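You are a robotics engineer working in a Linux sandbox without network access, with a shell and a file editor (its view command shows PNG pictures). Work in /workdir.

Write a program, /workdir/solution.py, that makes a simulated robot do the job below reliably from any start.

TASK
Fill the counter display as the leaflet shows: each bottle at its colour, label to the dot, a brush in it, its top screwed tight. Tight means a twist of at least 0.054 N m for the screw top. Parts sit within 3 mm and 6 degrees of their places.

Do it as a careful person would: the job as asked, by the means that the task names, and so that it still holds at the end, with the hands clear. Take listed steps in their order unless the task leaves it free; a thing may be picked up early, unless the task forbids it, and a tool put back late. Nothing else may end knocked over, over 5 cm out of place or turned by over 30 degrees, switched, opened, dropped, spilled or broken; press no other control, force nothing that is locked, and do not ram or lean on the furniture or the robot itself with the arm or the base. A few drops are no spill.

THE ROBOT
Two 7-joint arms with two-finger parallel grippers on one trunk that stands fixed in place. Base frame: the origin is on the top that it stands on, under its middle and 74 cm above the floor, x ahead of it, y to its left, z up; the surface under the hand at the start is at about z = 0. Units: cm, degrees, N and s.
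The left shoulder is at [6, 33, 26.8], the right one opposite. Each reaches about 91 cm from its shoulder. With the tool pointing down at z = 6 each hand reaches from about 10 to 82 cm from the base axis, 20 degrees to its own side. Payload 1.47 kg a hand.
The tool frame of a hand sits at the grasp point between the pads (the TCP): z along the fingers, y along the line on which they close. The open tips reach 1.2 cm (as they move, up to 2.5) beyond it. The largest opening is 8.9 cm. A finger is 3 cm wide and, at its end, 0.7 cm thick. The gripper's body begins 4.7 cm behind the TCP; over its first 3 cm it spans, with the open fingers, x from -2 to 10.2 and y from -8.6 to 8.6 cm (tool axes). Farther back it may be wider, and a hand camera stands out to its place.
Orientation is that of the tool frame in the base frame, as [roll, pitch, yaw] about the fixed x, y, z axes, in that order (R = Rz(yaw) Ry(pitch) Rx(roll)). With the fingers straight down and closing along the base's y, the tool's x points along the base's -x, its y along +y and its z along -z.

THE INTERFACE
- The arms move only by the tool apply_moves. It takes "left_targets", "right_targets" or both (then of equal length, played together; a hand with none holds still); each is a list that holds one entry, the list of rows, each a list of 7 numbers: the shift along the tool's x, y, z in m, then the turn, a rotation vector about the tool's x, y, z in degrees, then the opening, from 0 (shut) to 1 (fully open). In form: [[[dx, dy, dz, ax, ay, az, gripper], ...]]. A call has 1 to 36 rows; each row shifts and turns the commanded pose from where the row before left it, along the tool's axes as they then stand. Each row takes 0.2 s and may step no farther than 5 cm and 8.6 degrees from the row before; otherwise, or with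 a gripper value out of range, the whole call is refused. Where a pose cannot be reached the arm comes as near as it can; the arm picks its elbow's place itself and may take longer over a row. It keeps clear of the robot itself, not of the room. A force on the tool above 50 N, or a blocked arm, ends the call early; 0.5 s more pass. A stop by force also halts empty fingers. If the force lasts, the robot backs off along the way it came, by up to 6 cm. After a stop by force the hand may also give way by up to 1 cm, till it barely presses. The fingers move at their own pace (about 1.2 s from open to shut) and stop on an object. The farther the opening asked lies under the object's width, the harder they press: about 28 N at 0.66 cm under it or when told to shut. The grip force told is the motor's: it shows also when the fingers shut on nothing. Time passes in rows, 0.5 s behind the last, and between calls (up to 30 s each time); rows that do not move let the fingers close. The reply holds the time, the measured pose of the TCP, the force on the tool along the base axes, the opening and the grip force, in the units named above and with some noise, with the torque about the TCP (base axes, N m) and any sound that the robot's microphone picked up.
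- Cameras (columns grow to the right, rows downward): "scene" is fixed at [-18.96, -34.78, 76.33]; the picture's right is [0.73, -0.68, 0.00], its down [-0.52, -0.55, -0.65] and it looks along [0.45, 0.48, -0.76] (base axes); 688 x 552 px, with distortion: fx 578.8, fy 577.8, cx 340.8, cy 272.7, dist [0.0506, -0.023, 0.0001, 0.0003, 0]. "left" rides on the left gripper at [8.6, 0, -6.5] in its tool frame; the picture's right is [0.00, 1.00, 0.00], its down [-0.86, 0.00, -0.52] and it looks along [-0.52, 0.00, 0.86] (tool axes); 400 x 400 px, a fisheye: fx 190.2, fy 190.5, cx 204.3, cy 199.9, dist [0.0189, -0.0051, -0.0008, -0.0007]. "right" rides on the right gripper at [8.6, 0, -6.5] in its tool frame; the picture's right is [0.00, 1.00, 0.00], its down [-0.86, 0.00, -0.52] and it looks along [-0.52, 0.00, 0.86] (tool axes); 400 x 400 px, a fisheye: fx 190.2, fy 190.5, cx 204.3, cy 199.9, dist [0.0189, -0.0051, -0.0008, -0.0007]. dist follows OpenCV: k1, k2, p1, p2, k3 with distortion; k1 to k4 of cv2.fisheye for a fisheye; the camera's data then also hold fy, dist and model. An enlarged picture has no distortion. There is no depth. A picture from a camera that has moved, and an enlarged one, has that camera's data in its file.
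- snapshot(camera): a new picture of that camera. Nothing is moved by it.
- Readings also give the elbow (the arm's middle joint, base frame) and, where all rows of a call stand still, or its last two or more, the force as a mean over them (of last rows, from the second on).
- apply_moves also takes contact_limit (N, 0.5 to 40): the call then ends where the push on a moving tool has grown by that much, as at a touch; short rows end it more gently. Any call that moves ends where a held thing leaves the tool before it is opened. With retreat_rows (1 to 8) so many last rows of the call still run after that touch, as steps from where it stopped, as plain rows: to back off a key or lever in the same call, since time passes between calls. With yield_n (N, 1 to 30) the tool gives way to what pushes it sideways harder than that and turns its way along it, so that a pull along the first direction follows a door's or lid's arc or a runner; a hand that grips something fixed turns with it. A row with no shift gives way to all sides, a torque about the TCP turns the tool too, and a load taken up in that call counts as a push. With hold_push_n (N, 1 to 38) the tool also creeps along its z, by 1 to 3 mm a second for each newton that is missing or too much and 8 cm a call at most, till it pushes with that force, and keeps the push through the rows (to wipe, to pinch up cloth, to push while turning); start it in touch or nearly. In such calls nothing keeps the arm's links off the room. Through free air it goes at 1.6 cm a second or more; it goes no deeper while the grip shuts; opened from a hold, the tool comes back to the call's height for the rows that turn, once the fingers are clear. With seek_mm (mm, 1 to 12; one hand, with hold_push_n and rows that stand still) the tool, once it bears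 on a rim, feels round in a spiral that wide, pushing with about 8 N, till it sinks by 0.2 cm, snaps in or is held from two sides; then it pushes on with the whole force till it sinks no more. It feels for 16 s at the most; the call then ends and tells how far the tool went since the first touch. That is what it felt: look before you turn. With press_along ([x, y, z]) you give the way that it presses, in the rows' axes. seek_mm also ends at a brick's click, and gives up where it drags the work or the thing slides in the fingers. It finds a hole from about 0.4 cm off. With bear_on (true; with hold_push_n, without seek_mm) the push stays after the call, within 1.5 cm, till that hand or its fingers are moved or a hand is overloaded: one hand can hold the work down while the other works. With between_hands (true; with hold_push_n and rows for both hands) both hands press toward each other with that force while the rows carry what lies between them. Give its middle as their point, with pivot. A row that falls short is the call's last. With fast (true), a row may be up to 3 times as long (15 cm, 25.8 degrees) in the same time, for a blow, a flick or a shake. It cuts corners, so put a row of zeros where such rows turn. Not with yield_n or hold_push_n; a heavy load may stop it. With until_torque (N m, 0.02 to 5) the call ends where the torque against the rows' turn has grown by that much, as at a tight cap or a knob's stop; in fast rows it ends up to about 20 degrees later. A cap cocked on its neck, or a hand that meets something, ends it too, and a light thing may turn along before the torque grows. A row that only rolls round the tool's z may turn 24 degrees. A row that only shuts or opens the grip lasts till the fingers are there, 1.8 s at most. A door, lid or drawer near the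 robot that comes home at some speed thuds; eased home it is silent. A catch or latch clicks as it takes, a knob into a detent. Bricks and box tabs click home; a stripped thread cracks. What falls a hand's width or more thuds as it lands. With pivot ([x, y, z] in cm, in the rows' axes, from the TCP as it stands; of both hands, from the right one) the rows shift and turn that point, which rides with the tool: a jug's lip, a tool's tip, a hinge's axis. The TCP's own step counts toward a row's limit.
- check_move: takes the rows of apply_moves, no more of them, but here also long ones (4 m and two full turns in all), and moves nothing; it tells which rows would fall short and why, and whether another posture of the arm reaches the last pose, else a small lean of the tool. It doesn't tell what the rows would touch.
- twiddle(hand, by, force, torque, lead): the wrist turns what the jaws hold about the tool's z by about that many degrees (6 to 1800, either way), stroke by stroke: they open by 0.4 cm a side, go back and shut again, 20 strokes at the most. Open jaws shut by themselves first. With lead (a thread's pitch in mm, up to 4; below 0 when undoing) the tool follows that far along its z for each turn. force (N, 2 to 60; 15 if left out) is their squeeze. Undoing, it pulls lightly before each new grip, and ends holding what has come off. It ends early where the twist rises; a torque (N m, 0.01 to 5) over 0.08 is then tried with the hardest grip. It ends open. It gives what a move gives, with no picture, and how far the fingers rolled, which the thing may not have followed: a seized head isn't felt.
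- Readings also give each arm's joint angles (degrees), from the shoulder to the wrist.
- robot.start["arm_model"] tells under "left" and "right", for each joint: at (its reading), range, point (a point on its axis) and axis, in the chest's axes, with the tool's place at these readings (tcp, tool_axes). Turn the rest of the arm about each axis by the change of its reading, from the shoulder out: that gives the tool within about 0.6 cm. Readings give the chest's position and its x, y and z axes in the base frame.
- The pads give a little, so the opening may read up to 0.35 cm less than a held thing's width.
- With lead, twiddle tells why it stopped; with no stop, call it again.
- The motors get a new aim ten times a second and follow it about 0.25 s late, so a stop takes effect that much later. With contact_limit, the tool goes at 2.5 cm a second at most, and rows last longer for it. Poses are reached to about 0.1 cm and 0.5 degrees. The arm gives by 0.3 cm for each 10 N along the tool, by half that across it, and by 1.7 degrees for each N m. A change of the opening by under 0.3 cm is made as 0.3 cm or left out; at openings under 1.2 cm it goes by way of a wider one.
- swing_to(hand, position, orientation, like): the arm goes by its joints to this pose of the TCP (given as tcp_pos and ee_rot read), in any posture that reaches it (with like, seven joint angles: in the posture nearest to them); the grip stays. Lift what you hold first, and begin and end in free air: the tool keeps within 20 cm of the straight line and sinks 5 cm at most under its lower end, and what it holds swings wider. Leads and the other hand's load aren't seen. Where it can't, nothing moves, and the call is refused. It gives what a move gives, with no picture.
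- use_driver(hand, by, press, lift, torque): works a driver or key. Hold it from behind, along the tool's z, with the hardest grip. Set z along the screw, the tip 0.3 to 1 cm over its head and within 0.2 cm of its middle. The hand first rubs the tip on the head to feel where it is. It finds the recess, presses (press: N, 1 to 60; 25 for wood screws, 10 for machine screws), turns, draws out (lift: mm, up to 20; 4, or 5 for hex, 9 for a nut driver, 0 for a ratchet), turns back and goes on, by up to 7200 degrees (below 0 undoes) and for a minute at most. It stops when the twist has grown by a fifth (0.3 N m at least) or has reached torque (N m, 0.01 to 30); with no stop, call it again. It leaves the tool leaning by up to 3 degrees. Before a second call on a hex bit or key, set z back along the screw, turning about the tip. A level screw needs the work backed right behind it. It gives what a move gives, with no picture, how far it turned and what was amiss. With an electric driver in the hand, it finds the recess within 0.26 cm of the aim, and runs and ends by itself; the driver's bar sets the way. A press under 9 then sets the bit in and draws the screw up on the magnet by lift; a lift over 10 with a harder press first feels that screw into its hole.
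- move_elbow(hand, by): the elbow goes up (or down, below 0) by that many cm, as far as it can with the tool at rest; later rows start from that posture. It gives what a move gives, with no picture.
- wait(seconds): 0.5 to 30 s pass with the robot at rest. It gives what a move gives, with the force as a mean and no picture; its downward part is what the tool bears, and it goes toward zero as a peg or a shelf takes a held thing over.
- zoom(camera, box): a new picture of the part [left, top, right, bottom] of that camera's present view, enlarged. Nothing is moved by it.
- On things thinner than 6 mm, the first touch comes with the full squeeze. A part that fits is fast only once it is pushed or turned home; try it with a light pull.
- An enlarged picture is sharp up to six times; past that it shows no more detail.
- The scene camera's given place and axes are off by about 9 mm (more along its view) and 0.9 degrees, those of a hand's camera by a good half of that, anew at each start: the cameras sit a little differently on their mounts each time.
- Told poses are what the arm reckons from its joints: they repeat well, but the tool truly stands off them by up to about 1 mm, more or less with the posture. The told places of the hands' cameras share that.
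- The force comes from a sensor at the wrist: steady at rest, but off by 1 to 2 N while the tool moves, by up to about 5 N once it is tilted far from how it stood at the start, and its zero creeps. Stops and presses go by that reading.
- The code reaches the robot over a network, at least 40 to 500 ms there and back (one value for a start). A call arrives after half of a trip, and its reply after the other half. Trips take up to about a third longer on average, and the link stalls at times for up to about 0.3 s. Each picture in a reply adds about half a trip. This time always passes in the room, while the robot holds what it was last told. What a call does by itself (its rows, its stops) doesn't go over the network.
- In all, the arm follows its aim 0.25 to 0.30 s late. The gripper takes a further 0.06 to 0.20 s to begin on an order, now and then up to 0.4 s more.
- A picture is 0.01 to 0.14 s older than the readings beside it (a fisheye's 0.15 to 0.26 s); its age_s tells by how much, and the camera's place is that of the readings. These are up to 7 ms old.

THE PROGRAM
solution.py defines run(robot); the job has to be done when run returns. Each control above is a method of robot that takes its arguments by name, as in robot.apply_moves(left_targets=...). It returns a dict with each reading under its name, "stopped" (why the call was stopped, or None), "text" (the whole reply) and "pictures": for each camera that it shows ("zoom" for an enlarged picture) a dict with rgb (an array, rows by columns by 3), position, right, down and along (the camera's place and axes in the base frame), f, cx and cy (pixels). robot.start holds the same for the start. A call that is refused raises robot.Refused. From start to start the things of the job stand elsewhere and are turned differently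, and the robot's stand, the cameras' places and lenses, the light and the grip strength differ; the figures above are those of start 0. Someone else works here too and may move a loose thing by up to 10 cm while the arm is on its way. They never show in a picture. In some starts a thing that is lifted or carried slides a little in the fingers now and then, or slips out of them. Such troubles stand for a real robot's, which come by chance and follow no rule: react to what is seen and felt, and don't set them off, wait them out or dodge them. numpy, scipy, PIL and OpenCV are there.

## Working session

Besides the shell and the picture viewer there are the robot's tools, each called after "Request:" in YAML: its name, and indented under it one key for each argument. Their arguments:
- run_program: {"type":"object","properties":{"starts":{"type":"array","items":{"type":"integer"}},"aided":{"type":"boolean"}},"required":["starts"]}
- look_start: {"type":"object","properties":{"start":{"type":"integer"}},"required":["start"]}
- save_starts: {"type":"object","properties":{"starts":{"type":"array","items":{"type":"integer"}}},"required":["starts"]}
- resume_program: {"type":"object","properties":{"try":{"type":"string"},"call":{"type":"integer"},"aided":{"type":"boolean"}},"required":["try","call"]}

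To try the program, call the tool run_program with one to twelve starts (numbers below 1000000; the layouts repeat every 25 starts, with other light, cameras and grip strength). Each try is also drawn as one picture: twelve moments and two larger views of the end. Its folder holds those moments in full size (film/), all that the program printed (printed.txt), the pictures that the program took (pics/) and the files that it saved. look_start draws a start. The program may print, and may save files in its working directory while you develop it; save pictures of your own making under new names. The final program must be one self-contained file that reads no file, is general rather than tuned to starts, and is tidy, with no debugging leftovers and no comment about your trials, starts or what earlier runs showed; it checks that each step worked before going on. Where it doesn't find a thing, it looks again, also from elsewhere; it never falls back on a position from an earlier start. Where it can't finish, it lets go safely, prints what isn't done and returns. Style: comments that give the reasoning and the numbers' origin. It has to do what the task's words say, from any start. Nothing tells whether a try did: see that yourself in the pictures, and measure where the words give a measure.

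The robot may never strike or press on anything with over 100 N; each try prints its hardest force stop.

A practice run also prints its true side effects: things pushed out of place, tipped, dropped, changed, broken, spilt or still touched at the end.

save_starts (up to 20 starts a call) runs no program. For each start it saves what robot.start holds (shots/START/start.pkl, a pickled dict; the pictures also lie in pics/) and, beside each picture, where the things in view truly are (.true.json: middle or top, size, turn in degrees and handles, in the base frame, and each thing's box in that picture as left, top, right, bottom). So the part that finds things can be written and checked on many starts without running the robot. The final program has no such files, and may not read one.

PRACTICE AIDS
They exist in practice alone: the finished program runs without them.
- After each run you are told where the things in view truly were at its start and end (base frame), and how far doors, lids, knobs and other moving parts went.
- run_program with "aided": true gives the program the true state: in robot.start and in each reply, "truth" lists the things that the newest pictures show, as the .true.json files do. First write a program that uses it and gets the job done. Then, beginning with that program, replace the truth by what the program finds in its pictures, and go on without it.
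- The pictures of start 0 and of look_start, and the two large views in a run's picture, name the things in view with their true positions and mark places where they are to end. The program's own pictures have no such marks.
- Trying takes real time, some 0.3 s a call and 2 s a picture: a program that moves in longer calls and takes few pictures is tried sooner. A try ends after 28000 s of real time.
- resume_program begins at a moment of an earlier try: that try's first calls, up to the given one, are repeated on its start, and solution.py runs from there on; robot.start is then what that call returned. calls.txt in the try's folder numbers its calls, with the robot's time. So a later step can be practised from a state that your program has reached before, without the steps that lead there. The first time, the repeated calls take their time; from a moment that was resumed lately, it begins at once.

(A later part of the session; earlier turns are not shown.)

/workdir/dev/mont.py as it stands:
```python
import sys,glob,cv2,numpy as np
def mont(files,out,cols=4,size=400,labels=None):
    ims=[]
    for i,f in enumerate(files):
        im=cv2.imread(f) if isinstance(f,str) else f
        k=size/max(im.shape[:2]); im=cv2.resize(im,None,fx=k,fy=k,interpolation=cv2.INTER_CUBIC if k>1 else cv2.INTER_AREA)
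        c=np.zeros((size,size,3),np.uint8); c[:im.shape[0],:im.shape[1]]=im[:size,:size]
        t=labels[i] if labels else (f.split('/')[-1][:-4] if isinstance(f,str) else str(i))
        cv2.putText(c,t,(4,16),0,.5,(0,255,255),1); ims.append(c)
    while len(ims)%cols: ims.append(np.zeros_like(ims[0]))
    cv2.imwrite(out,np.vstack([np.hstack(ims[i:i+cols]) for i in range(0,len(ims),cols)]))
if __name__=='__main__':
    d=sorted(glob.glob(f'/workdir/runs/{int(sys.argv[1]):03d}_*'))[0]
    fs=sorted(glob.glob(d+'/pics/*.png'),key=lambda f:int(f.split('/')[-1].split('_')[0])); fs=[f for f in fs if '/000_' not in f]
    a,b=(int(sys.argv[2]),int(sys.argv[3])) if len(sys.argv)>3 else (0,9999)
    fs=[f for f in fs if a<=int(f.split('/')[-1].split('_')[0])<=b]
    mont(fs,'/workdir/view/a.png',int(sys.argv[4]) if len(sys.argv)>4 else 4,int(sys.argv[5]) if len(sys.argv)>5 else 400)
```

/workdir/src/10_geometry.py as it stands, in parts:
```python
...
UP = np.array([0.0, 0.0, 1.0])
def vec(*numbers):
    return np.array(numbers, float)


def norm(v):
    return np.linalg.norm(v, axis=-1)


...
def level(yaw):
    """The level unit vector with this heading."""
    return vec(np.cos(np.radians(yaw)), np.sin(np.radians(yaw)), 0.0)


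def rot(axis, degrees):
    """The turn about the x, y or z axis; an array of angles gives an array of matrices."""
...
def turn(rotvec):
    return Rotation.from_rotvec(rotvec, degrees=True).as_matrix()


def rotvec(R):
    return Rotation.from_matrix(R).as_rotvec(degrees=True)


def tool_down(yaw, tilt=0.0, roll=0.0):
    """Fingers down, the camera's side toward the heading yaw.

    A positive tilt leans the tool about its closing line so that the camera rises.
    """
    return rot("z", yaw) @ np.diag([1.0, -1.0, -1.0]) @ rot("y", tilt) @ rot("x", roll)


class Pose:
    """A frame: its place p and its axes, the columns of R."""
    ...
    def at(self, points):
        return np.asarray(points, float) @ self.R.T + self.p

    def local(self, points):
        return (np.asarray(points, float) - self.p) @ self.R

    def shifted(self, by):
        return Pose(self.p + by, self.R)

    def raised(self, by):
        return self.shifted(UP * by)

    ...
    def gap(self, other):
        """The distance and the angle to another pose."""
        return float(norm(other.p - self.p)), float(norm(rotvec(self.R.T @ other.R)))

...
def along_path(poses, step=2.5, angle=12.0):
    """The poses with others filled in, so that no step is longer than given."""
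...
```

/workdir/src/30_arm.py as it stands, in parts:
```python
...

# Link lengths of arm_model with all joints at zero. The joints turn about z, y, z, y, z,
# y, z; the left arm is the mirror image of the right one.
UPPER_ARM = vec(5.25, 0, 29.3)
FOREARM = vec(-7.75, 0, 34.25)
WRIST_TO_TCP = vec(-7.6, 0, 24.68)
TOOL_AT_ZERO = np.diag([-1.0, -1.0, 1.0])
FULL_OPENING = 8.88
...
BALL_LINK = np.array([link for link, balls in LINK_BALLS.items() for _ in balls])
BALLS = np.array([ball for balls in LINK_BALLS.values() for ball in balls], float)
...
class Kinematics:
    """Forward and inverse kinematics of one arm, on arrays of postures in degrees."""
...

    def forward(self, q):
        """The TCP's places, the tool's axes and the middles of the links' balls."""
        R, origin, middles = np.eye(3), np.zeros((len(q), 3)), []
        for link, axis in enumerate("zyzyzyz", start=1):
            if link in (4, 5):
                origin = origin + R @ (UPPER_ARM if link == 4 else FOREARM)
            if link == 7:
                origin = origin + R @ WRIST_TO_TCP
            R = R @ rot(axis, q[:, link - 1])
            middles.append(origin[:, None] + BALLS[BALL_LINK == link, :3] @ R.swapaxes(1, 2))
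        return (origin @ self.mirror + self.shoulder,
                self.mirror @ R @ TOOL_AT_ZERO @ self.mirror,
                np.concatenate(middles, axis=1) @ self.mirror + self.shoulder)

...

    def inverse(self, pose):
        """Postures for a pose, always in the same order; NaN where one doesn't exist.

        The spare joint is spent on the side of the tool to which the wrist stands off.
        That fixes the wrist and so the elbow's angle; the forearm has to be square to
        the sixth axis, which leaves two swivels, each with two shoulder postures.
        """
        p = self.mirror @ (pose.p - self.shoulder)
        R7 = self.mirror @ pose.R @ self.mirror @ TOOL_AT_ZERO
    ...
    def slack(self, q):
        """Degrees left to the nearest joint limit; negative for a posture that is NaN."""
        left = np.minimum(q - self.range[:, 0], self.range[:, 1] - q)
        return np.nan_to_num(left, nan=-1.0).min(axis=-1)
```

Request:
run_program:
  starts: [13]
  aided: true

```text
start 13: the program ran to its end; ended at 76 s after 46 calls; force stops 0; side effects: none; picture: runs/012_start13/film.png
truly, at the start (base frame, cm): counter display middle [23.2, -0.6, 1.1], turned -85.0 degrees; square bottle middle [12.9, 40.9, 2.5], turned 80.0 degrees; bottle brush insert middle [22.5, -21.0, 3.4], turned -99.0 degrees; square bottle middle [9.7, -12.7, 2.5], turned 169.0 degrees; bottle brush insert middle [22.0, -24.5, 3.4], turned -99.0 degrees; square bottle middle [14.5, 27.6, 2.5], turned -159.0 degrees; bottle brush insert middle [21.4, -27.9, 3.4], turned -99.0 degrees; square bottle middle [21.1, 33.4, 2.5], turned -99.0 degrees; bottle brush insert middle [26.5, -21.6, 3.4], turned -99.0 degrees; square bottle middle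 [15.7, 34.8, 2.5], turned 4.0 degrees; bottle brush insert middle [25.9, -25.1, 3.4], turned -99.0 degrees; square bottle middle [25.1, -36.4, 2.5], turned -23.0 degrees; bottle brush insert middle [25.4, -28.6, 3.4], turned -99.0 degrees; header card middle [35.6, -29.7, 6.1], turned -88.0 degrees; screw top middle [12.5, 10.0, 1.0], turned 140.0 degrees; screw top middle [12.5, 21.7, 1.7], turned -62.0 degrees
truly, at the end (base frame, cm): counter display middle [23.2, -0.6, 1.1], turned -85.0 degrees; square bottle middle [12.9, 40.9, 2.5], turned 80.0 degrees; bottle brush insert middle [22.5, -21.0, 3.4], turned -99.0 degrees; square bottle middle [9.7, -12.7, 2.5], turned 169.0 degrees; bottle brush insert middle [22.0, -24.5, 3.4], turned -99.0 degrees; square bottle middle [14.5, 27.6, 2.5], turned -159.0 degrees; bottle brush insert middle [21.4, -27.9, 3.4], turned -99.0 degrees; square bottle middle [21.1, 33.4, 2.5], turned -99.0 degrees; bottle brush insert middle [26.5, -21.6, 3.4], turned -99.0 degrees; square bottle middle [15.7, 34.8, 2.5], turned 4.0 degrees; bottle brush insert middle [25.9, -25.1, 3.4], turned -99.0 degrees; square bottle middle [25.1, -36.4, 2.5], turned -23.0 degrees; bottle brush insert middle [25.4, -28.6, 3.4], turned -99.0 degrees; header card middle [35.6, -29.7, 6.1], turned -88.0 degrees; screw top middle [12.5, 10.0, 1.0], turned 140.0 degrees; screw top middle [12.5, 21.7, 1.7], turned -62.0 degrees
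1  0.   0.2  0.1  0.   0.1] [-0.13 -0.01 -0.06] 1.6
swing [  0. -40.   0.  60.   0. 100.   0.] [-0.1 -0.2  0.2 -0.2 -0.2  0.2  0.1] [-0.34  0.01  0.1 ] 1.7
swing [ 12. -47.   0. 159.   0.  67. -78.] [ 0.7 -0.  -0.6  0.1 -0.5  0.   0.7] [-0.05  0.03 -0.02] 3.2
still [29.97, -27.98, 20.03] [-180.0, 0.0, 89.7] 37.5
still [29.97, -27.98, 20.02] [-180.0, 0.0, 89.7] 38.8
x+.02 [29.97, -27.98, 20.03] [-180.0, 0.0, 89.7] 39.7
x+.02 [29.97, -27.98, 20.02] [-180.0, 0.0, 89.7] 40.7
x+.02 [29.97, -27.98, 20.02] [-180.0, 0.0, 89.7] 41.6
x+.02 [29.97, -27.98, 20.03] [-180.0, 0.0, 89.7] 42.5
x+.02 [29.95, -27.88, 20.02] [-180.0, 0.0, 89.7] 43.4
x+.02 [29.95, -27.89, 20.02] [-180.0, 0.0, 89.7] 44.4
x+.02 [29.95, -27.89, 20.02] [-180.0, 0.0, 89.7] 45.3
x+.02 [29.95, -27.89, 20.02] [-180.0, 0.0, 89.7] 46.3
x+.02 [30.04, -27.78, 20.02] [-180.0, 0.0, 89.8] 47.2
x+.02 [30.01, -27.82, 20.0] [-180.0, 0.0, 89.7] 48.2
x+.02 [30.01, -27.82, 20.0] [-180.0, 0.0, 89.7] 49.2
x+.02 [29.98, -27.75, 19.97] [-180.0, 0.0, 89.7] 50.1
x-.04 [29.98, -27.75, 19.97] [-180.0, 0.0, 89.7] 51.0
x-.04 [29.99, -27.84, 19.98] [-180.0, 0.0, 89.7] 52.0
x-.04 [29.99, -27.84, 19.98] [-180.0, 0.0, 89.7] 52.9
x-.04 [30.01, -27.94, 19.96] [-180.0, 0.0, 89.7] 53.9
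x-.04 [30.01, -27.93, 19.96] [-180.0, 0.0, 89.7] 54.8
x-.04 [30.01, -27.93, 19.96] [-180.0, 0.0, 89.7] 55.7
[0.01 0.   0.  ] [29.99, -26.96, 19.98] [-180.0, 0.0, 89.7] 56.9
[-0.01 -0.   -0.  ] [29.99, -27.92, 19.97] [-180.0, 0.0, 89.7] 58.0
[0.   0.01 0.  ] [31.03, -28.0, 19.97] [-180.0, 0.0, 89.7] 59.1
[-0.   -0.01 -0.  ] [29.99, -28.03, 19.94] [-180.0, 0.0, 89.7] 60.2
[0.   0.   0.01] [29.96, -28.05, 19.04] [-180.0, 0.0, 89.7] 61.4
[-0.   -0.   -0.01] [30.03, -28.02, 19.98] [-180.0, 0.0, 89.7] 62.5
[0.03 0.02 0.  ] [31.99, -24.96, 20.02] [-180.0, 0.1, 89.7] 63.7
[-0.03 -0.02 -0.  ] [30.0, -27.97, 19.95] [-180.0, 0.0, 89.7] 65.0
ry [30.0, -27.97, 19.95] [-180.0, 0.0, 89.7] 65.9
ry [30.01, -27.98, 19.94] [-179.9, -0.5, 90.3] 66.9
ry [30.01, -27.98, 19.95] [-179.9, -0.5, 90.2] 67.8
ry [30.01, -27.98, 19.94] [-179.9, -0.5, 90.2] 68.8
swing [ 25. -42.  -0. 154.  -0.  69.  25.] [-0.3 -0.1  0.1  0.1  0.2  0.1 -0.2] [-0.04  0.05  0.01] 4.2
   TRUE screw top {'centre': [12.5, 21.7, 1.7], 'yaw': -62.0, 'tilt': 0, 'foot_top_z': [0.0, 3.4]}
swing [ 72. -43.  -0. 154.  -0.  69.  72.] [-2.7 -0.2  2.4  0.1  1.7  0.1 -1.5] [-0.02  0.05 -0.  ] 2.1
   TRUE screw top {'centre': [12.5, 10.0, 1.0], 'yaw': 140.0, 'tilt': 90, 'foot_top_z': [0.0, 1.9]}
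22.612717866897583
```

View /workdir/view/a.png

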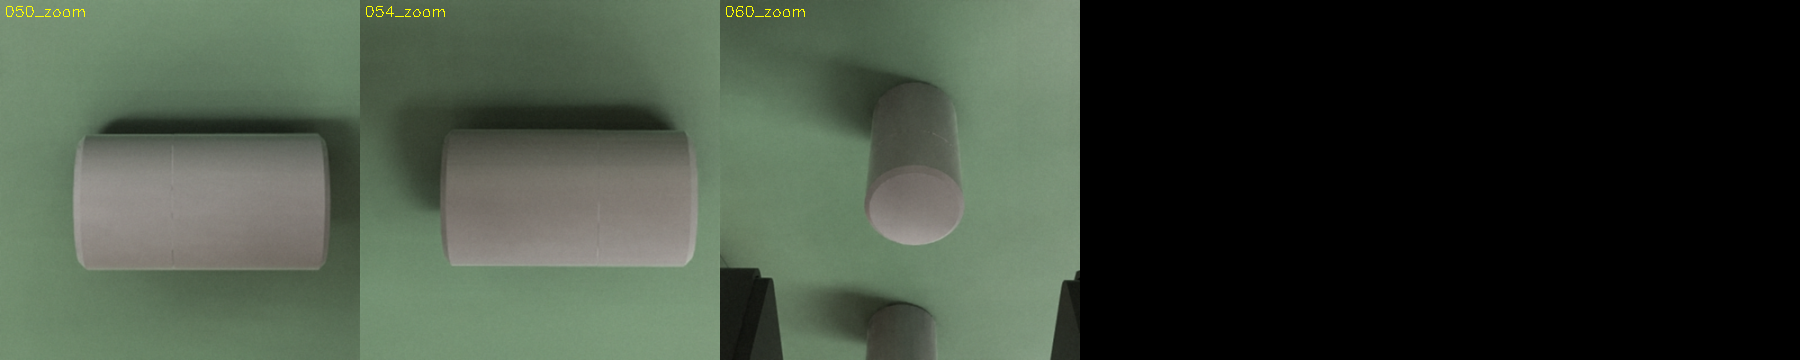

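```bash
cd /workdir; head -12 runs/012_start13/printed.txt
```

```text
swing [  6. -37.  -0. 146.  -0.  71.   6.] [-0.1  0.   0.1  0.1  0.  -0.1 -0.1] [ 0.02 -0.01 -0.03] 3.9
swing [   6.  -37.    0.  146.    0.   71. -164.] [ 2.1 -0.1 -1.9  0.1 -0.9  0.   1. ] [-0.    0.01 -0.  ] 4.2
swing [ -6. -37.  10. 146.   6.  72. 170.] [-0.9 -0.1  0.8 -0.1  0.4  0.2 -0.3] [-0.02 -0.01  0.02] 7.4
swing [ -69.   13.   78.  112.   -4.  109. -166.] [-1.3  2.   1.9 -0.1 -0.9  0.2  1.8] [ 0.04 -0.02 -0.03] 7.4
swing [ -25.  -33.   -4.  156.   48.   93. -132.] [ 0.2 -0.2 -0.1  0.1 -0.1 -0.1  0.4] [-0.05  0.04  0.  ] 2.6
swing [ 20. -20.  30.  70. -30.  80.   0.] [-1.2  0.1  0.8 -0.5  0.6  0.2 -0.3] [-0.02  0.04  0.08] 3.5
swing [ 20. -20.  30.  70. -30.  80.  10.] [-2.7 -0.8  1.   0.3  2.1 -0.9 -1. ] [ 0.01  0.03 -0.01] 1.1
swing [  0.   0.   0. 100.   0. 100.   0.] [ 0.  -0.1  0.   0.2  0.1  0.   0.1] [-0.13 -0.01 -0.06] 1.6
swing [  0. -40.   0.  60.   0. 100.   0.] [-0.1 -0.2  0.2 -0.2 -0.2  0.2  0.1] [-0.34  0.01  0.1 ] 1.7
swing [ 12. -47.   0. 159.   0.  67. -78.] [ 0.7 -0.  -0.6  0.1 -0.5  0.   0.7] [-0.05  0.03 -0.02] 3.2
still [29.97, -27.98, 20.03] [-180.0, 0.0, 89.7] 37.5
still [29.97, -27.98, 20.02] [-180.0, 0.0, 89.7] 38.8
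```

```bash
cd /workdir; cat > src/00_head.py <<'E'
"""Fill the counter display: six bottles, their brushes, their tops, then the header card.

Units are cm, degrees, N and N m, in the base frame unless a name says otherwise.
"""

import itertools

import cv2
import numpy as np
from scipy import ndimage
from scipy.optimize import least_squares, linear_sum_assignment
from scipy.spatial.transform import Rotation


class Trouble(Exception):
    """A step didn't go as planned; the job looks again and makes a new plan."""


E
cat > src/20_picture.py <<'E'
# ======================================================================================
# Pictures
# ======================================================================================

# A hand camera's told place and axes (right, down, along) in the tool frame.
CAMERA_PLACE = vec(8.6, 0.0, -6.5)
CAMERA_AXES = rot("y", -31.13) @ rot("z", 90.0)


class Mount:
    """How a camera really sits on its hand: its place, and its turn from the told axes."""

    def __init__(self):
        self.place, self.twist = CAMERA_PLACE.copy(), np.zeros(3)


class Picture:
    """A hand camera's picture, whole (a fisheye) or enlarged (a pinhole)."""

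    def __init__(self, data, tool, mount):
        self.rgb, self.tool, self.mount = data["rgb"], tool, mount
        self.focal = vec(data["f"], data.get("fy", data["f"]))
        self.middle = vec(data["cx"], data["cy"])
        self.fisheye = data["dist"] if data.get("model") == "fisheye" else None
        u, _, vt = np.linalg.svd(vec(data["right"], data["down"], data["along"]).T)
        self.told_axes = u @ vt

    @property
    def camera(self):
        """The camera's pose. The told axes have more digits than the tool's reading."""
        tool_axes = self.told_axes @ CAMERA_AXES.T
        return Pose(self.tool.p + tool_axes @ self.mount.place,
                    self.told_axes @ turn(self.mount.twist))

    def pixels(self, v):
        """The pixels at which directions in the camera's frame appear."""
        if self.fisheye is None:
            return v[..., :2] / np.maximum(v[..., 2:], 1e-3) * self.focal + self.middle
        side = np.hypot(v[..., 0], v[..., 1]) + 1e-9
        angle = np.minimum(np.arctan2(side, v[..., 2]), 1.6)
        bent = angle * np.polyval([*self.fisheye[::-1], 1.0], angle * angle)
        return v[..., :2] * (bent / side)[..., None] * self.focal + self.middle

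    def project(self, points):
        return self.pixels(self.camera.local(points))

    def inside(self, pixels, border=1):
        size = vec(*self.rgb.shape[1::-1])
        return np.all((pixels >= border) & (pixels <= size - 1 - border), axis=-1)

    def read(self, image, pixels):
        """Interpolated values of an image of this picture's size; zero outside it."""
        flat = pixels.reshape(-1, 2).astype(np.float32)
        padded = np.resize(flat, (len(flat) // 1024 + 1, 1024, 2))   # remap takes no long rows
        values = cv2.remap(image, padded, None, cv2.INTER_LINEAR)
        values = values.reshape((-1,) + image.shape[2:])[:len(flat)]
        return values.reshape(pixels.shape[:-1] + image.shape[2:])

    def sample(self, image, points):
        return self.read(image, self.project(points))


E
python3 - <<'E'
s=open('/workdir/src/30_arm.py').read()
a=s.index("    def forward(self, q):"); b=s.index("    def inverse(self, pose):")
s=s[:a]+'''    def chain(self, q):
        """Each link's origin and axes, and the TCP, for a right arm at the origin."""
        R, origin, links = np.eye(3), np.zeros((len(q), 3)), []
        for joint, axis in enumerate(JOINT_AXES):
            if joint in (3, 4, 6):
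                origin = origin + R @ {3: UPPER_ARM, 4: FOREARM, 6: WRIST_TO_TCP}[joint]
            R = R @ rot(axis, q[:, joint])
            links.append((origin, R))
        return links

    def forward(self, q):
        """The TCP's places, the tool's axes and the middles of the links' balls."""
        links = self.chain(q)
        middles = [origin[:, None] + BALLS[BALL_LINK == link, :3] @ R.swapaxes(1, 2)
                   for link, (origin, R) in enumerate(links, start=1)]
        tcp, R = links[-1]
        return (tcp @ self.mirror + self.shoulder,
                self.mirror @ R @ TOOL_AT_ZERO @ self.mirror,
                np.concatenate(middles, axis=1) @ self.mirror + self.shoulder)

    def pose(self, q):
        p, R, _ = self.forward(q[None])
        return Pose(p[0], R[0])

    def follow(self, q, pose, rounds=3):
        """Where postures go for a pose nearby: the robot takes the least joint motion.

        Those that don't get there come back as NaN.
        """
        p = self.mirror @ (pose.p - self.shoulder)
        R7 = self.mirror @ pose.R @ self.mirror @ TOOL_AT_ZERO
        for _ in range(rounds):
            links = self.chain(q)
            tcp, R = links[-1]
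            axes = np.stack([R[:, :, "xyz".index(axis)]
                             for axis, (_, R) in zip(JOINT_AXES, links)], axis=1)
            arms = tcp[:, None] - np.stack([origin for origin, _ in links], axis=1)
            J = np.concatenate([np.cross(axes, arms), 30 * axes], axis=2)   # 30 cm a radian
            error = np.hstack([p - tcp, 15 * np.cross(R, R7, axis=1).sum(axis=2)])
            weights = np.linalg.solve(J.swapaxes(1, 2) @ J + 0.1 * np.eye(6), error[..., None])
            q = q + np.degrees(J @ weights)[..., 0]
        return np.where(norm(error)[:, None] < 0.3, q, np.nan)

'''+s[b:]
s=s.replace('''# Link lengths of arm_model with all joints at zero. The joints turn about z, y, z, y, z,
# y, z; the left arm is the mirror image of the right one.
''','''# The joints' axes and the links' lengths of arm_model with all joints at zero. The left
# arm is the mirror image of the right one.
JOINT_AXES = "zyzyzyz"
''')
open('/workdir/src/30_arm.py','w').write(s)
E
cat > src/40_hand.py <<'E'
# ======================================================================================
# Moving a hand and looking with it
# ======================================================================================

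class Link:
    """The robot's controls, with its newest readings."""

    def __init__(self, robot):
        self.robot, self.readings = robot, robot.start

    def call(self, control, **arguments):
        try:
            reply = getattr(self.robot, control)(**arguments)
        except self.robot.Refused as refusal:
            raise Trouble(f"{control} was refused: {refusal}") from refusal
        if "left_tcp_pos" in reply:
            self.readings = reply
        return reply


class Hand:
    def __init__(self, link, side):
        self.link, self.side = link, side
        self.arm = Kinematics(link.readings, side)
        self.mount = Mount()
        self.lens = link.readings["pictures"][side]
        self.aim = self.pose    # the commanded pose, from which rows count
        self.asked = min(self.opening, FULL_OPENING)
        self.load = None        # the thing that it holds
        self.hold = None        # that thing's pose in the tool frame

    def reading(self, name):
        return np.array(self.link.readings[f"{self.side}_{name}"], float)

    @property
    def pose(self):
        turned = Rotation.from_euler("xyz", self.reading("ee_rot"), degrees=True)
        return Pose(self.reading("tcp_pos"), turned.as_matrix())

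    @property
    def posture(self):
        return self.reading("joint angles")

    @property
    def opening(self):
        return float(self.reading("gripper_width"))

    def rows(self, path):
        return [[*(a.local(b.p) / 100).tolist(), *rotvec(a.R.T @ b.R).tolist(),
                 self.asked / FULL_OPENING] for a, b in zip(path, path[1:])]

    def move(self, *poses, step=4.0, angle=8.0, rest=1, **limits):
        """Go straight through the poses and rest some rows. Tells if a limit stopped it."""
        path = along_path([self.aim, *poses], step, angle) + [poses[-1]] * rest
        for first in range(0, len(path) - 1, 36):
            part = path[first:first + 37]
            targets = {f"{self.side}_targets": [self.rows(part)]}
            stopped = self.link.call("apply_moves", **targets, **limits)["stopped"]
            self.aim = part[-1]
            if stopped:
                # After a stop the commanded pose lies on the path, as far as the tool got.
                here = self.pose
                self.aim = min(along_path(part, 0.02, 0.25),
                               key=lambda p: norm(vec(*p.gap(here)) * (1, 0.1)))
            distance, turned = self.aim.gap(self.pose)
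            if distance > 0.6 or turned > 3.0:
                self.aim = self.pose
                if not stopped:
                    raise Trouble(f"the {self.side} hand fell short by {distance:.1f} cm")
            if stopped:
                return stopped
        return None

    def reaches(self, *poses):
        """Ask the robot whether it would get through these poses."""
        rows = self.rows(along_path([self.aim, *poses], 10.0, 60.0))
        reply = self.link.call("check_move", **{f"{self.side}_targets": [rows]})
        return "fall short" not in reply["text"]

    def grip(self, opening):
        self.asked = float(np.clip(opening, 0.0, FULL_OPENING))
        targets = {f"{self.side}_targets": [self.rows([self.aim, self.aim])]}
        self.link.call("apply_moves", **targets)

    def swing(self, posture, pose=None):
        """Go by the joints to a posture; its pose may be given more exactly."""
        pose = pose or self.arm.pose(posture)
        angles = Rotation.from_matrix(pose.R).as_euler("xyz", degrees=True)
        reply = self.link.call("swing_to", hand=self.side, position=pose.p.tolist(),
                               orientation=angles.tolist(), like=posture.tolist())
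        distance, turned = pose.gap(self.pose)
        if reply["stopped"] or distance > 1.0 or turned > 4.0:
            self.aim = self.pose
            raise Trouble(f"the {self.side} arm's swing ended early: {reply['stopped']}")
        self.aim = pose

    def snapshot(self):
        data = self.link.call("snapshot", camera=self.side)["pictures"][self.side]
        return Picture(data, self.pose, self.mount)

    def zoom(self, point, radius):
        """An enlarged picture of a ball about a point, or None if that is out of view."""
        direction = Pose(self.pose.at(self.mount.place), self.pose.R @ CAMERA_AXES).local(point)
        whole = Picture(self.lens, self.pose, self.mount)
        middle, size = whole.pixels(direction), min(whole.rgb.shape[:2])
        if not whole.inside(middle, 20):
            return None
        # Enlarging more than six times shows no more detail.
        half = np.clip(whole.focal[0] * np.arctan(radius / norm(direction)), size / 12, size / 3)
        middle = np.clip(middle, half, size - half)
        box = [int(round(v)) for v in (*(middle - half), *(middle + half))]
        data = self.link.call("zoom", camera=self.side, box=box)["pictures"]["zoom"]
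        return Picture(data, self.pose, self.mount)


E
cat > dev/e8.py <<'E'
import pickle,time
def run(robot):
    L=Link(robot); H={s:Hand(L,s) for s in('left','right')}; t0=time.time()
    def best(h,P):
        Q=h.arm.inverse(P); c=abs(Q[:,2])+abs(Q[:,4])+.3*abs(Q[:,0])+.3*abs(Q[:,1]); c[h.arm.slack(Q)<8]=1e9; return Q[np.argmin(c)]
    def sw(h,P): q=best(h,P); print('q',q.round(0)); h.swing(q,P)
    def tr(h,name,P,r=4):
        h.zoom(P,r); t=L.last['truth']; t=sorted([x for x in t if x['name']==name],key=lambda t:norm(vec(*t['centre'])-P))
        if t: print('   TRUE',{k:v for k,v in t[0].items() if k not in('box','size')})
    oc=L.call
    def call(c,**a): L.last=oc(c,**a); return L.last
    L.call=call
    def sh(h,tag,s=None): print(tag,L.readings['time'],h.pose.p,h.reading('ee_rot'),h.reading('wrist_force'),h.reading('ft_torque'),h.opening,(s or '')[:40])
    h=H['right']; sw(h,Pose([30,-40,35],tool_down(0)))
    h=H['left']; c=vec(12.5,10,.95)
    for yaw in(140,-40):
        R=tool_down(yaw,-15); P=Pose(c-R[:,2]*16,R); sw(h,P.raised(10)); h.move(P); tr(h,'screw top',c,3); h.move(P.raised(10))
    R=tool_down(-40,-30); G=Pose(c-R[:,2]*2.5,R); P=G.shifted(-R[:,2]*7); sw(h,P.raised(8)); h.grip(3.4); h.move(P); tr(h,'screw top',c,3)
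    sh(h,'down',h.move(G,step=.4,contact_limit=4)); tr(h,'screw top',c,3)
    h.grip(1.1); sh(h,'grip'); tr(h,'screw top',c,3)
    h.move(G.raised(12)); sh(h,'up'); tr(h,'screw top',c+UP*12,3)
    c2=vec(34,8,1.7); R=tool_down(100,60); S=Pose(c2-R[:,2]*2.5,R); sw(h,S.raised(16)); h.move(S.raised(1)); tr(h,'screw top',c2+UP,3)
    sh(h,'set',h.move(S.raised(-.4),step=.1,contact_limit=2.5)); print(S.p); tr(h,'screw top',c2,3)
    h.grip(3.4); tr(h,'screw top',c2,3); h.move(h.aim.shifted(-R[:,2]*5)); tr(h,'screw top',c2,3); h.move(h.aim.raised(15)); sw(h,Pose([25,40,40],tool_down(0)))
    # card
    h=H['right']; c=vec(35.6,-29.7,11.6); G=Pose(c,tool_down(92)); sw(h,G.raised(10)); h.grip(2.5); h.move(G.raised(10)); tr(h,'header card',c,12); h.snapshot()
    sh(h,'down',h.move(G,step=.4,contact_limit=4)); h.snapshot(); h.grip(0); sh(h,'grip'); h.snapshot()
    sh(h,'lift',h.move(G.raised(4),step=.3)); tr(h,'header card',c,12)
    yaw=-84.9; D=vec(19.93,-.94,0); s=D+level(yaw+90)*7.37+UP*11.6; S=Pose(s,tool_down(yaw+180))
    h.move(G.raised(9),S.raised(9),S.raised(2.2),rest=2); sh(h,'hover'); h.snapshot(); tr(h,'header card',h.pose.at([8,0,11]),3); tr(h,'header card',h.pose.at([4,0,6]),8)
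    print(time.time()-t0)
E
cat src/00_head.py src/10_geometry.py src/20_picture.py src/30_arm.py src/40_hand.py dev/e8.py > solution.py; python3 -c "import solution"
```

```text
(no output)
```

Request:
run_program:
  starts: [13]
  aided: true

```text
start 13: the program ran to its end; ended at 73 s after 45 calls; force stops 0; side effects: bt header is still touched; picture: runs/013_start13/film.png
truly, at the start (base frame, cm): counter display middle [23.2, -0.6, 1.1], turned -85.0 degrees; square bottle middle [12.9, 40.9, 2.5], turned 80.0 degrees; bottle brush insert middle [22.5, -21.0, 3.4], turned -99.0 degrees; square bottle middle [9.7, -12.7, 2.5], turned 169.0 degrees; bottle brush insert middle [22.0, -24.5, 3.4], turned -99.0 degrees; square bottle middle [14.5, 27.6, 2.5], turned -159.0 degrees; bottle brush insert middle [21.4, -27.9, 3.4], turned -99.0 degrees; square bottle middle [21.1, 33.4, 2.5], turned -99.0 degrees; bottle brush insert middle [26.5, -21.6, 3.4], turned -99.0 degrees; square bottle middle [15.7, 34.8, 2.5], turned 4.0 degrees; bottle brush insert middle [25.9, -25.1, 3.4], turned -99.0 degrees; square bottle middle [25.1, -36.4, 2.5], turned -23.0 degrees; bottle brush insert middle [25.4, -28.6, 3.4], turned -99.0 degrees; header card middle [35.6, -29.7, 6.1], turned -88.0 degrees; screw top middle [12.5, 10.0, 1.0], turned 140.0 degrees; screw top middle [12.5, 21.7, 1.7], turned -62.0 degrees
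truly, at the end (base frame, cm): counter display middle [23.2, -0.6, 1.1], turned -85.0 degrees; square bottle middle [12.9, 40.9, 2.5], turned 80.0 degrees; bottle brush insert middle [22.5, -21.0, 3.4], turned -99.0 degrees; square bottle middle [9.7, -12.7, 2.5], turned 169.0 degrees; bottle brush insert middle [22.0, -24.5, 3.4], turned -99.0 degrees; square bottle middle [14.5, 27.6, 2.5], turned -159.0 degrees; bottle brush insert middle [21.4, -27.9, 3.4], turned -99.0 degrees; square bottle middle [21.1, 33.4, 2.5], turned -99.0 degrees; bottle brush insert middle [26.5, -21.6, 3.4], turned -99.0 degrees; square bottle middle [15.7, 34.8, 2.5], turned 4.0 degrees; bottle brush insert middle [25.9, -25.1, 3.4], turned -99.0 degrees; square bottle middle [25.1, -36.4, 2.5], turned -23.0 degrees; bottle brush insert middle [25.4, -28.6, 3.4], turned -99.0 degrees; header card middle [27.2, -0.2, 8.4], turned -85.0 degrees; screw top middle [34.0, 8.0, 1.7], turned -80.0 degrees; screw top middle [12.5, 21.7, 1.7], turned -62.0 degrees
8.  -3. 136.   5.  86.  24.]
   TRUE {'name': 'screw top', 'centre': [12.5, 10.0, 1.0], 'yaw': 140.0, 'tilt': 90, 'foot_top_z': [0.0, 1.9]}
q [ 52.  -9.   8. 136.  11.  82.  15.]
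   TRUE {'name': 'screw top', 'centre': [12.5, 10.0, 1.0], 'yaw': 140.0, 'tilt': 90, 'foot_top_z': [0.0, 1.9]}
down 26.4 [13.41  9.17  3.12] [179.8  30.  -40.2] [ 0.3 -0.3  0.1] [0.03 0.04 0.  ] 3.4 
   TRUE {'name': 'screw top', 'centre': [12.5, 10.0, 1.0], 'yaw': 140.0, 'tilt': 90, 'foot_top_z': [0.0, 1.9]}
grip 28.8 [13.42  9.17  3.13] [179.8  30.  -40.2] [ 0.2 -0.3  0.1] [ 0.04  0.02 -0.01] 1.88 
   TRUE {'name': 'screw top', 'centre': [12.5, 10.0, 1.0], 'yaw': 59.0, 'tilt': 90, 'foot_top_z': [0.0, 1.9]}
up 30.6 [13.46  9.22 15.09] [179.9  30.  -40.2] [ 0.1 -0.2 -0.4] [ 0.04  0.04 -0.01] 1.88 
   TRUE {'name': 'screw top', 'centre': [12.5, 10.0, 12.9], 'yaw': 52.0, 'tilt': 90, 'foot_top_z': [12.0, 13.9]}
q [ 59.  33.  -2.  89. -21. 115. 158.]
   TRUE {'name': 'screw top', 'centre': [34.0, 8.1, 2.6], 'yaw': -80.0, 'tilt': 0, 'foot_top_z': [0.9, 4.3]}
set 40.3 [34.41  5.88  2.97] [179.8 -60.  100.2] [0.2 0.  0.1] [0.11 0.03 0.04] 1.88 stopped in row 11 (left hand): the force
[34.37595933  5.86782867  2.95      ]
   TRUE {'name': 'screw top', 'centre': [34.0, 8.0, 1.7], 'yaw': -80.0, 'tilt': 0, 'foot_top_z': [0.0, 3.4]}
   TRUE {'name': 'screw top', 'centre': [34.0, 8.0, 1.7], 'yaw': -80.0, 'tilt': 0, 'foot_top_z': [0.0, 3.4]}
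   TRUE {'name': 'screw top', 'centre': [34.0, 8.0, 1.7], 'yaw': -80.0, 'tilt': 0, 'foot_top_z': [0.0, 3.4]}
q [-20. -50.  -0. 127.  -0. 103. -20.]
q [  6. -34.  -0. 150.  -0.  65. -86.]
   TRUE {'name': 'header card', 'centre': [35.6, -29.7, 6.1], 'yaw': -88.0, 'tilt': 1, 'foot_top_z': [0.6, 11.6]}
down 62.1 [ 35.62 -29.7   11.69] [-1.798e+02  1.000e-01  9.180e+01] [ 0.  -0.3  0. ] [ 0.05  0.   -0.01] 2.48 
grip 64.0 [ 35.65 -29.69  11.71] [180.    0.2  91.9] [0.2 0.  0.1] [ 0.   -0.02  0.01] 0.16 
lift 68.0 [ 35.61 -29.71  15.8 ] [-1.799e+02  1.000e-01  9.180e+01] [-0.1  0.  -0.3] [-0.01 -0.01 -0.01] 0.16 
   TRUE {'name': 'header card', 'centre': [35.6, -29.7, 10.2], 'yaw': -88.0, 'tilt': 0, 'foot_top_z': [4.7, 15.7]}
hover 71.9 [27.22 -0.27 13.98] [-179.9   -0.2   95.1] [ 0.  -0.1 -0.2] [ 0.02  0.01 -0.01] 0.16 
   TRUE {'name': 'header card', 'centre': [27.2, -0.2, 8.4], 'yaw': -85.0, 'tilt': 0, 'foot_top_z': [2.9, 13.9]}
   TRUE {'name': 'header card', 'centre': [27.2, -0.2, 8.4], 'yaw': -85.0, 'tilt': 0, 'foot_top_z': [2.9, 13.9]}
28.080509424209595
```

```bash
cd /workdir; python3 dev/mont.py 13 0 200 6 300; tail -8 runs/013_start13/calls.txt
```

```text
38 64.0 s apply_moves
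39 64.2 s snapshot
40 68.0 s apply_moves
41 68.3 s zoom
42 71.9 s apply_moves
43 72.1 s snapshot
44 72.5 s zoom
45 72.8 s zoom
```

View /workdir/view/a.png

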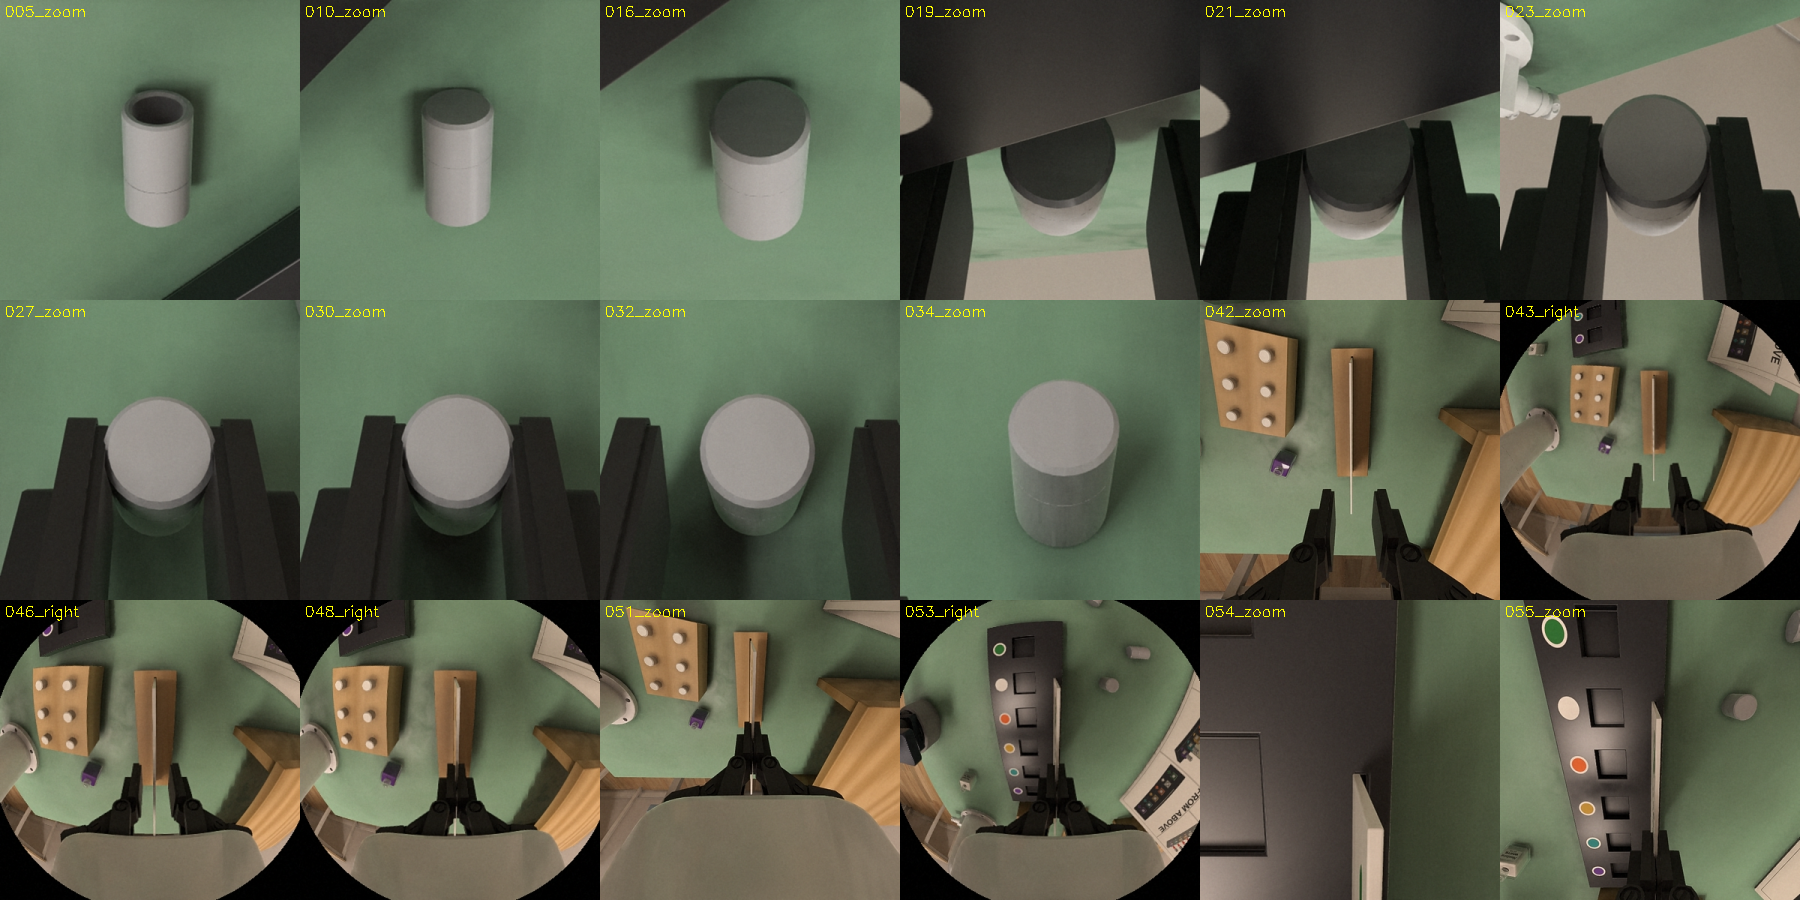

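```bash
cd /workdir; cat > dev/e9.py <<'E'
import pickle,time
def run(robot):
    robot.start.setdefault('pictures',{})
    L=Link(robot); t0=time.time()
    for s in('left','right'): L.readings['pictures'].setdefault(s,robot.snapshot(camera=s)['pictures'][s])
    h=Hand(L,'right'); h.asked=0
    yaw=-84.9; D=vec(19.93,-.94,0); s=D+level(yaw+90)*7.37+UP*11.6; S=Pose(s,tool_down(yaw+180)); h.aim=S.raised(2.2)
    def tr():
        t=robot.zoom(camera='right',box=[170,70,236,136])['truth']; return [(x['centre'],x['yaw'],x['tilt']) for x in t if x['name'] in('header card','counter display')]
    for dx,dy,dw in[(0,0,0),(0,.06,0),(0,-.06,0),(0,.12,0),(0,-.12,0),(0,.2,0),(0,-.2,0),(.1,0,0),(-.1,0,0),(.2,0,0),(-.2,0,0),(.35,0,0),(-.35,0,0),(0,0,.5),(0,0,-.5),(0,0,1),(0,0,-1)]:
        P=S@Pose([dx,dy,0],rot('z',dw)); h.move(P.raised(3.2),P.raised(2.1),step=1)
        st=h.move(P.raised(-.3),step=.15,contact_limit=4)
        print((dx,dy,dw),S.local(h.pose.p).round(2),h.reading('ee_rot'),h.reading('wrist_force'),h.reading('ft_torque'),bool(st),tr())
        h.move(h.aim.raised(13.9-h.aim.p[2]),step=.5)
    print(time.time()-t0)
E
cat src/00_head.py src/10_geometry.py src/20_picture.py src/30_arm.py src/40_hand.py dev/e9.py > solution.py
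```

```text
(no output)
```

Request:
resume_program:
  try: "013_start13"
  call: 42
  aided: true

```text
start 13: the program ran to its end; ended at 162 s after 70 calls; force stops 0; side effects: bt header is still touched; picture: runs/014_start13/film.png
truly, at the start (base frame, cm): counter display middle [23.2, -0.6, 1.1], turned -85.0 degrees; square bottle middle [12.9, 40.9, 2.5], turned 80.0 degrees; bottle brush insert middle [22.5, -21.0, 3.4], turned -99.0 degrees; square bottle middle [9.7, -12.7, 2.5], turned 169.0 degrees; bottle brush insert middle [22.0, -24.5, 3.4], turned -99.0 degrees; square bottle middle [14.5, 27.6, 2.5], turned -159.0 degrees; bottle brush insert middle [21.4, -27.9, 3.4], turned -99.0 degrees; square bottle middle [21.1, 33.4, 2.5], turned -99.0 degrees; bottle brush insert middle [26.5, -21.6, 3.4], turned -99.0 degrees; square bottle middle [15.7, 34.8, 2.5], turned 4.0 degrees; bottle brush insert middle [25.9, -25.1, 3.4], turned -99.0 degrees; square bottle middle [25.1, -36.4, 2.5], turned -23.0 degrees; bottle brush insert middle [25.4, -28.6, 3.4], turned -99.0 degrees; header card middle [35.6, -29.7, 6.1], turned -88.0 degrees; screw top middle [12.5, 10.0, 1.0], turned 140.0 degrees; screw top middle [12.5, 21.7, 1.7], turned -62.0 degrees
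truly, at the end (base frame, cm): counter display middle [23.2, -0.6, 1.1], turned -85.0 degrees; square bottle middle [12.9, 40.9, 2.5], turned 80.0 degrees; square bottle middle [9.7, -12.7, 2.5], turned 169.0 degrees; square bottle middle [14.5, 27.6, 2.5], turned -159.0 degrees; square bottle middle [21.1, 33.4, 2.5], turned -99.0 degrees; square bottle middle [15.7, 34.8, 2.5], turned 4.0 degrees; header card middle [27.3, -0.2, 8.3], turned -84.0 degrees; screw top middle [34.0, 8.0, 1.7], turned -80.0 degrees; screw top middle [12.5, 21.7, 1.7], turned -62.0 degrees; screw top middle [19.3, 21.4, 1.7], turned -123.0 degrees; screw top middle [31.2, 21.8, 1.0], turned 70.0 degrees; screw top middle [38.5, 14.2, 1.0], turned 15.0 degrees; screw top middle [33.3, 32.5, 1.0], turned -21.0 degrees; brush block middle [24.0, -24.8, 2.5], turned -99.0 degrees; bottling leaflet middle [59.6, 0.8, 13.3], turned -103.0 degrees; header rest middle [35.6, -29.7, 0.9], turned -88.0 degrees
0.1 -0.2  0.9] [-0.03  0.01  0.  ] True [([23.2, -0.6, 1.1], -85.0, 0), ([27.2, -0.3, 7.7], -85.0, 0)]
(0, 0.12, 0) [-0.01  0.13 -0.28] [-1.799e+02  1.000e-01  9.500e+01] [-0.1 -0.3  0.3] [ 0.01  0.01 -0.01] True [([23.2, -0.6, 1.1], -85.0, 0), ([27.4, -0.2, 6.3], -85.0, 0)]
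(0, -0.12, 0) [-0.   -0.12 -1.69] [-1.799e+02  1.000e-01  9.500e+01] [-0.1 -0.3  0.4] [0.   0.02 0.  ] True [([23.2, -0.6, 1.1], -85.0, 0), ([27.1, -0.3, 7.7], -85.0, 0)]
(0, 0.2, 0) [-0.04  0.24 -1.68] [-1.799e+02  1.000e-01  9.500e+01] [-0.2 -0.2  0.3] [-0.01  0.    0.  ] True [([23.2, -0.6, 1.1], -85.0, 0), ([27.5, -0.3, 7.7], -85.0, 0)]
(0, -0.2, 0) [-0.04 -0.2  -1.69] [-1.799e+02  1.000e-01  9.500e+01] [-0.3 -0.5  0.3] [ 0.03 -0.02  0.  ] True [([23.2, -0.6, 1.1], -85.0, 0), ([27.1, -0.3, 7.7], -85.0, 0)]
(0.1, 0, 0) [ 0.07 -0.02 -1.68] [-1.799e+02  1.000e-01  9.500e+01] [ 0.  -0.1  0.8] [-0.01  0.03  0.  ] True [([23.2, -0.6, 1.1], -85.0, 0), ([27.2, -0.2, 7.7], -85.0, 0)]
(-0.1, 0, 0) [-0.12 -0.01 -1.69] [-1.799e+02  1.000e-01  9.500e+01] [ 0.  -0.6  0.5] [0.02 0.02 0.  ] True [([23.2, -0.6, 1.1], -85.0, 0), ([27.3, -0.3, 7.7], -85.0, 0)]
(0.2, 0, 0) [ 0.18 -0.01 -1.69] [-1.799e+02  1.000e-01  9.500e+01] [-0.2  0.1  0.3] [-0.04 -0.03  0.  ] True [([23.2, -0.6, 1.1], -85.0, 0), ([27.2, -0.1, 7.7], -85.0, 0)]
(-0.2, 0, 0) [-0.19  0.04 -1.69] [-1.799e+02  1.000e-01  9.500e+01] [ 0.  -0.1  0.4] [0.   0.02 0.  ] True [([23.2, -0.6, 1.1], -85.0, 0), ([27.3, -0.4, 7.7], -85.0, 0)]
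(0.35, 0, 0) [ 0.36  0.   -1.69] [-1.799e+02  1.000e-01  9.500e+01] [-0.1 -0.1  0.7] [ 0.   -0.01  0.  ] True [([23.2, -0.6, 1.1], -85.0, 0), ([27.2, 0.1, 7.7], -85.0, 0)]
(-0.35, 0, 0) [-0.32  0.02 -1.71] [-1.799e+02  1.000e-01  9.500e+01] [-0.2 -0.4  0.6] [0. 0. 0.] True [([23.2, -0.6, 1.1], -85.0, 0), ([27.3, -0.6, 7.7], -85.0, 0)]
(0, 0, 0.5) [-0.06  0.02 -1.7 ] [-1.799e+02  1.000e-01  9.450e+01] [ 0.1 -0.6  0.8] [ 0.    0.03 -0.01] True [([23.2, -0.6, 1.1], -85.0, 0), ([27.3, -0.3, 7.7], -85.0, 0)]
(0, 0, -0.5) [-0.04 -0.01 -1.69] [-1.799e+02  1.000e-01  9.550e+01] [-0.1 -0.1  0.7] [-0.03  0.02 -0.01] True [([23.2, -0.6, 1.1], -85.0, 0), ([27.3, -0.3, 7.7], -85.0, 0)]
(0, 0, 1) [-0.02  0.03 -1.69] [-1.80e+02  1.00e-01  9.42e+01] [-0.1 -0.5  0.5] [ 0.01  0.   -0.01] True [([23.2, -0.6, 1.1], -85.0, 0), ([27.3, -0.2, 7.7], -86.0, 0)]
(0, 0, -1) [ 0.   -0.06 -1.7 ] [179.8   0.   96.1] [-0.1  0.   0.1] [-0.06  0.   -0.01] True [([23.2, -0.6, 1.1], -85.0, 0), ([27.2, -0.2, 7.7], -84.0, 0)]
47.618619441986084
```

```bash
cd /workdir; cat runs/014_start13/printed.txt | head -8; python3 dev/mont.py 14 54 200 6 300
```

```text
(0, 0, 0) [ 0.    0.01 -1.72] [-1.799e+02 -1.000e-01  9.510e+01] [0.  0.  0.8] [-0.05  0.01  0.  ] True [([23.2, -0.6, 1.1], -85.0, 0), ([27.2, -0.2, 7.7], -85.0, 0)]
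(0, 0.06, 0) [ 0.04  0.08 -1.69] [-1.799e+02  1.000e-01  9.500e+01] [ 0.  -0.2  0.5] [-0.02  0.01  0.  ] True [([23.2, -0.6, 1.1], -85.0, 0), ([27.4, -0.2, 7.7], -85.0, 0)]
(0, -0.06, 0) [ 0.   -0.08 -1.69] [-1.799e+02  1.000e-01  9.500e+01] [-0.1 -0.2  0.9] [-0.03  0.01  0.  ] True [([23.2, -0.6, 1.1], -85.0, 0), ([27.2, -0.3, 7.7], -85.0, 0)]
(0, 0.12, 0) [-0.01  0.13 -0.28] [-1.799e+02  1.000e-01  9.500e+01] [-0.1 -0.3  0.3] [ 0.01  0.01 -0.01] True [([23.2, -0.6, 1.1], -85.0, 0), ([27.4, -0.2, 6.3], -85.0, 0)]
(0, -0.12, 0) [-0.   -0.12 -1.69] [-1.799e+02  1.000e-01  9.500e+01] [-0.1 -0.3  0.4] [0.   0.02 0.  ] True [([23.2, -0.6, 1.1], -85.0, 0), ([27.1, -0.3, 7.7], -85.0, 0)]
(0, 0.2, 0) [-0.04  0.24 -1.68] [-1.799e+02  1.000e-01  9.500e+01] [-0.2 -0.2  0.3] [-0.01  0.    0.  ] True [([23.2, -0.6, 1.1], -85.0, 0), ([27.5, -0.3, 7.7], -85.0, 0)]
(0, -0.2, 0) [-0.04 -0.2  -1.69] [-1.799e+02  1.000e-01  9.500e+01] [-0.3 -0.5  0.3] [ 0.03 -0.02  0.  ] True [([23.2, -0.6, 1.1], -85.0, 0), ([27.1, -0.3, 7.7], -85.0, 0)]
(0.1, 0, 0) [ 0.07 -0.02 -1.68] [-1.799e+02  1.000e-01  9.500e+01] [ 0.  -0.1  0.8] [-0.01  0.03  0.  ] True [([23.2, -0.6, 1.1], -85.0, 0), ([27.2, -0.2, 7.7], -85.0, 0)]
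```

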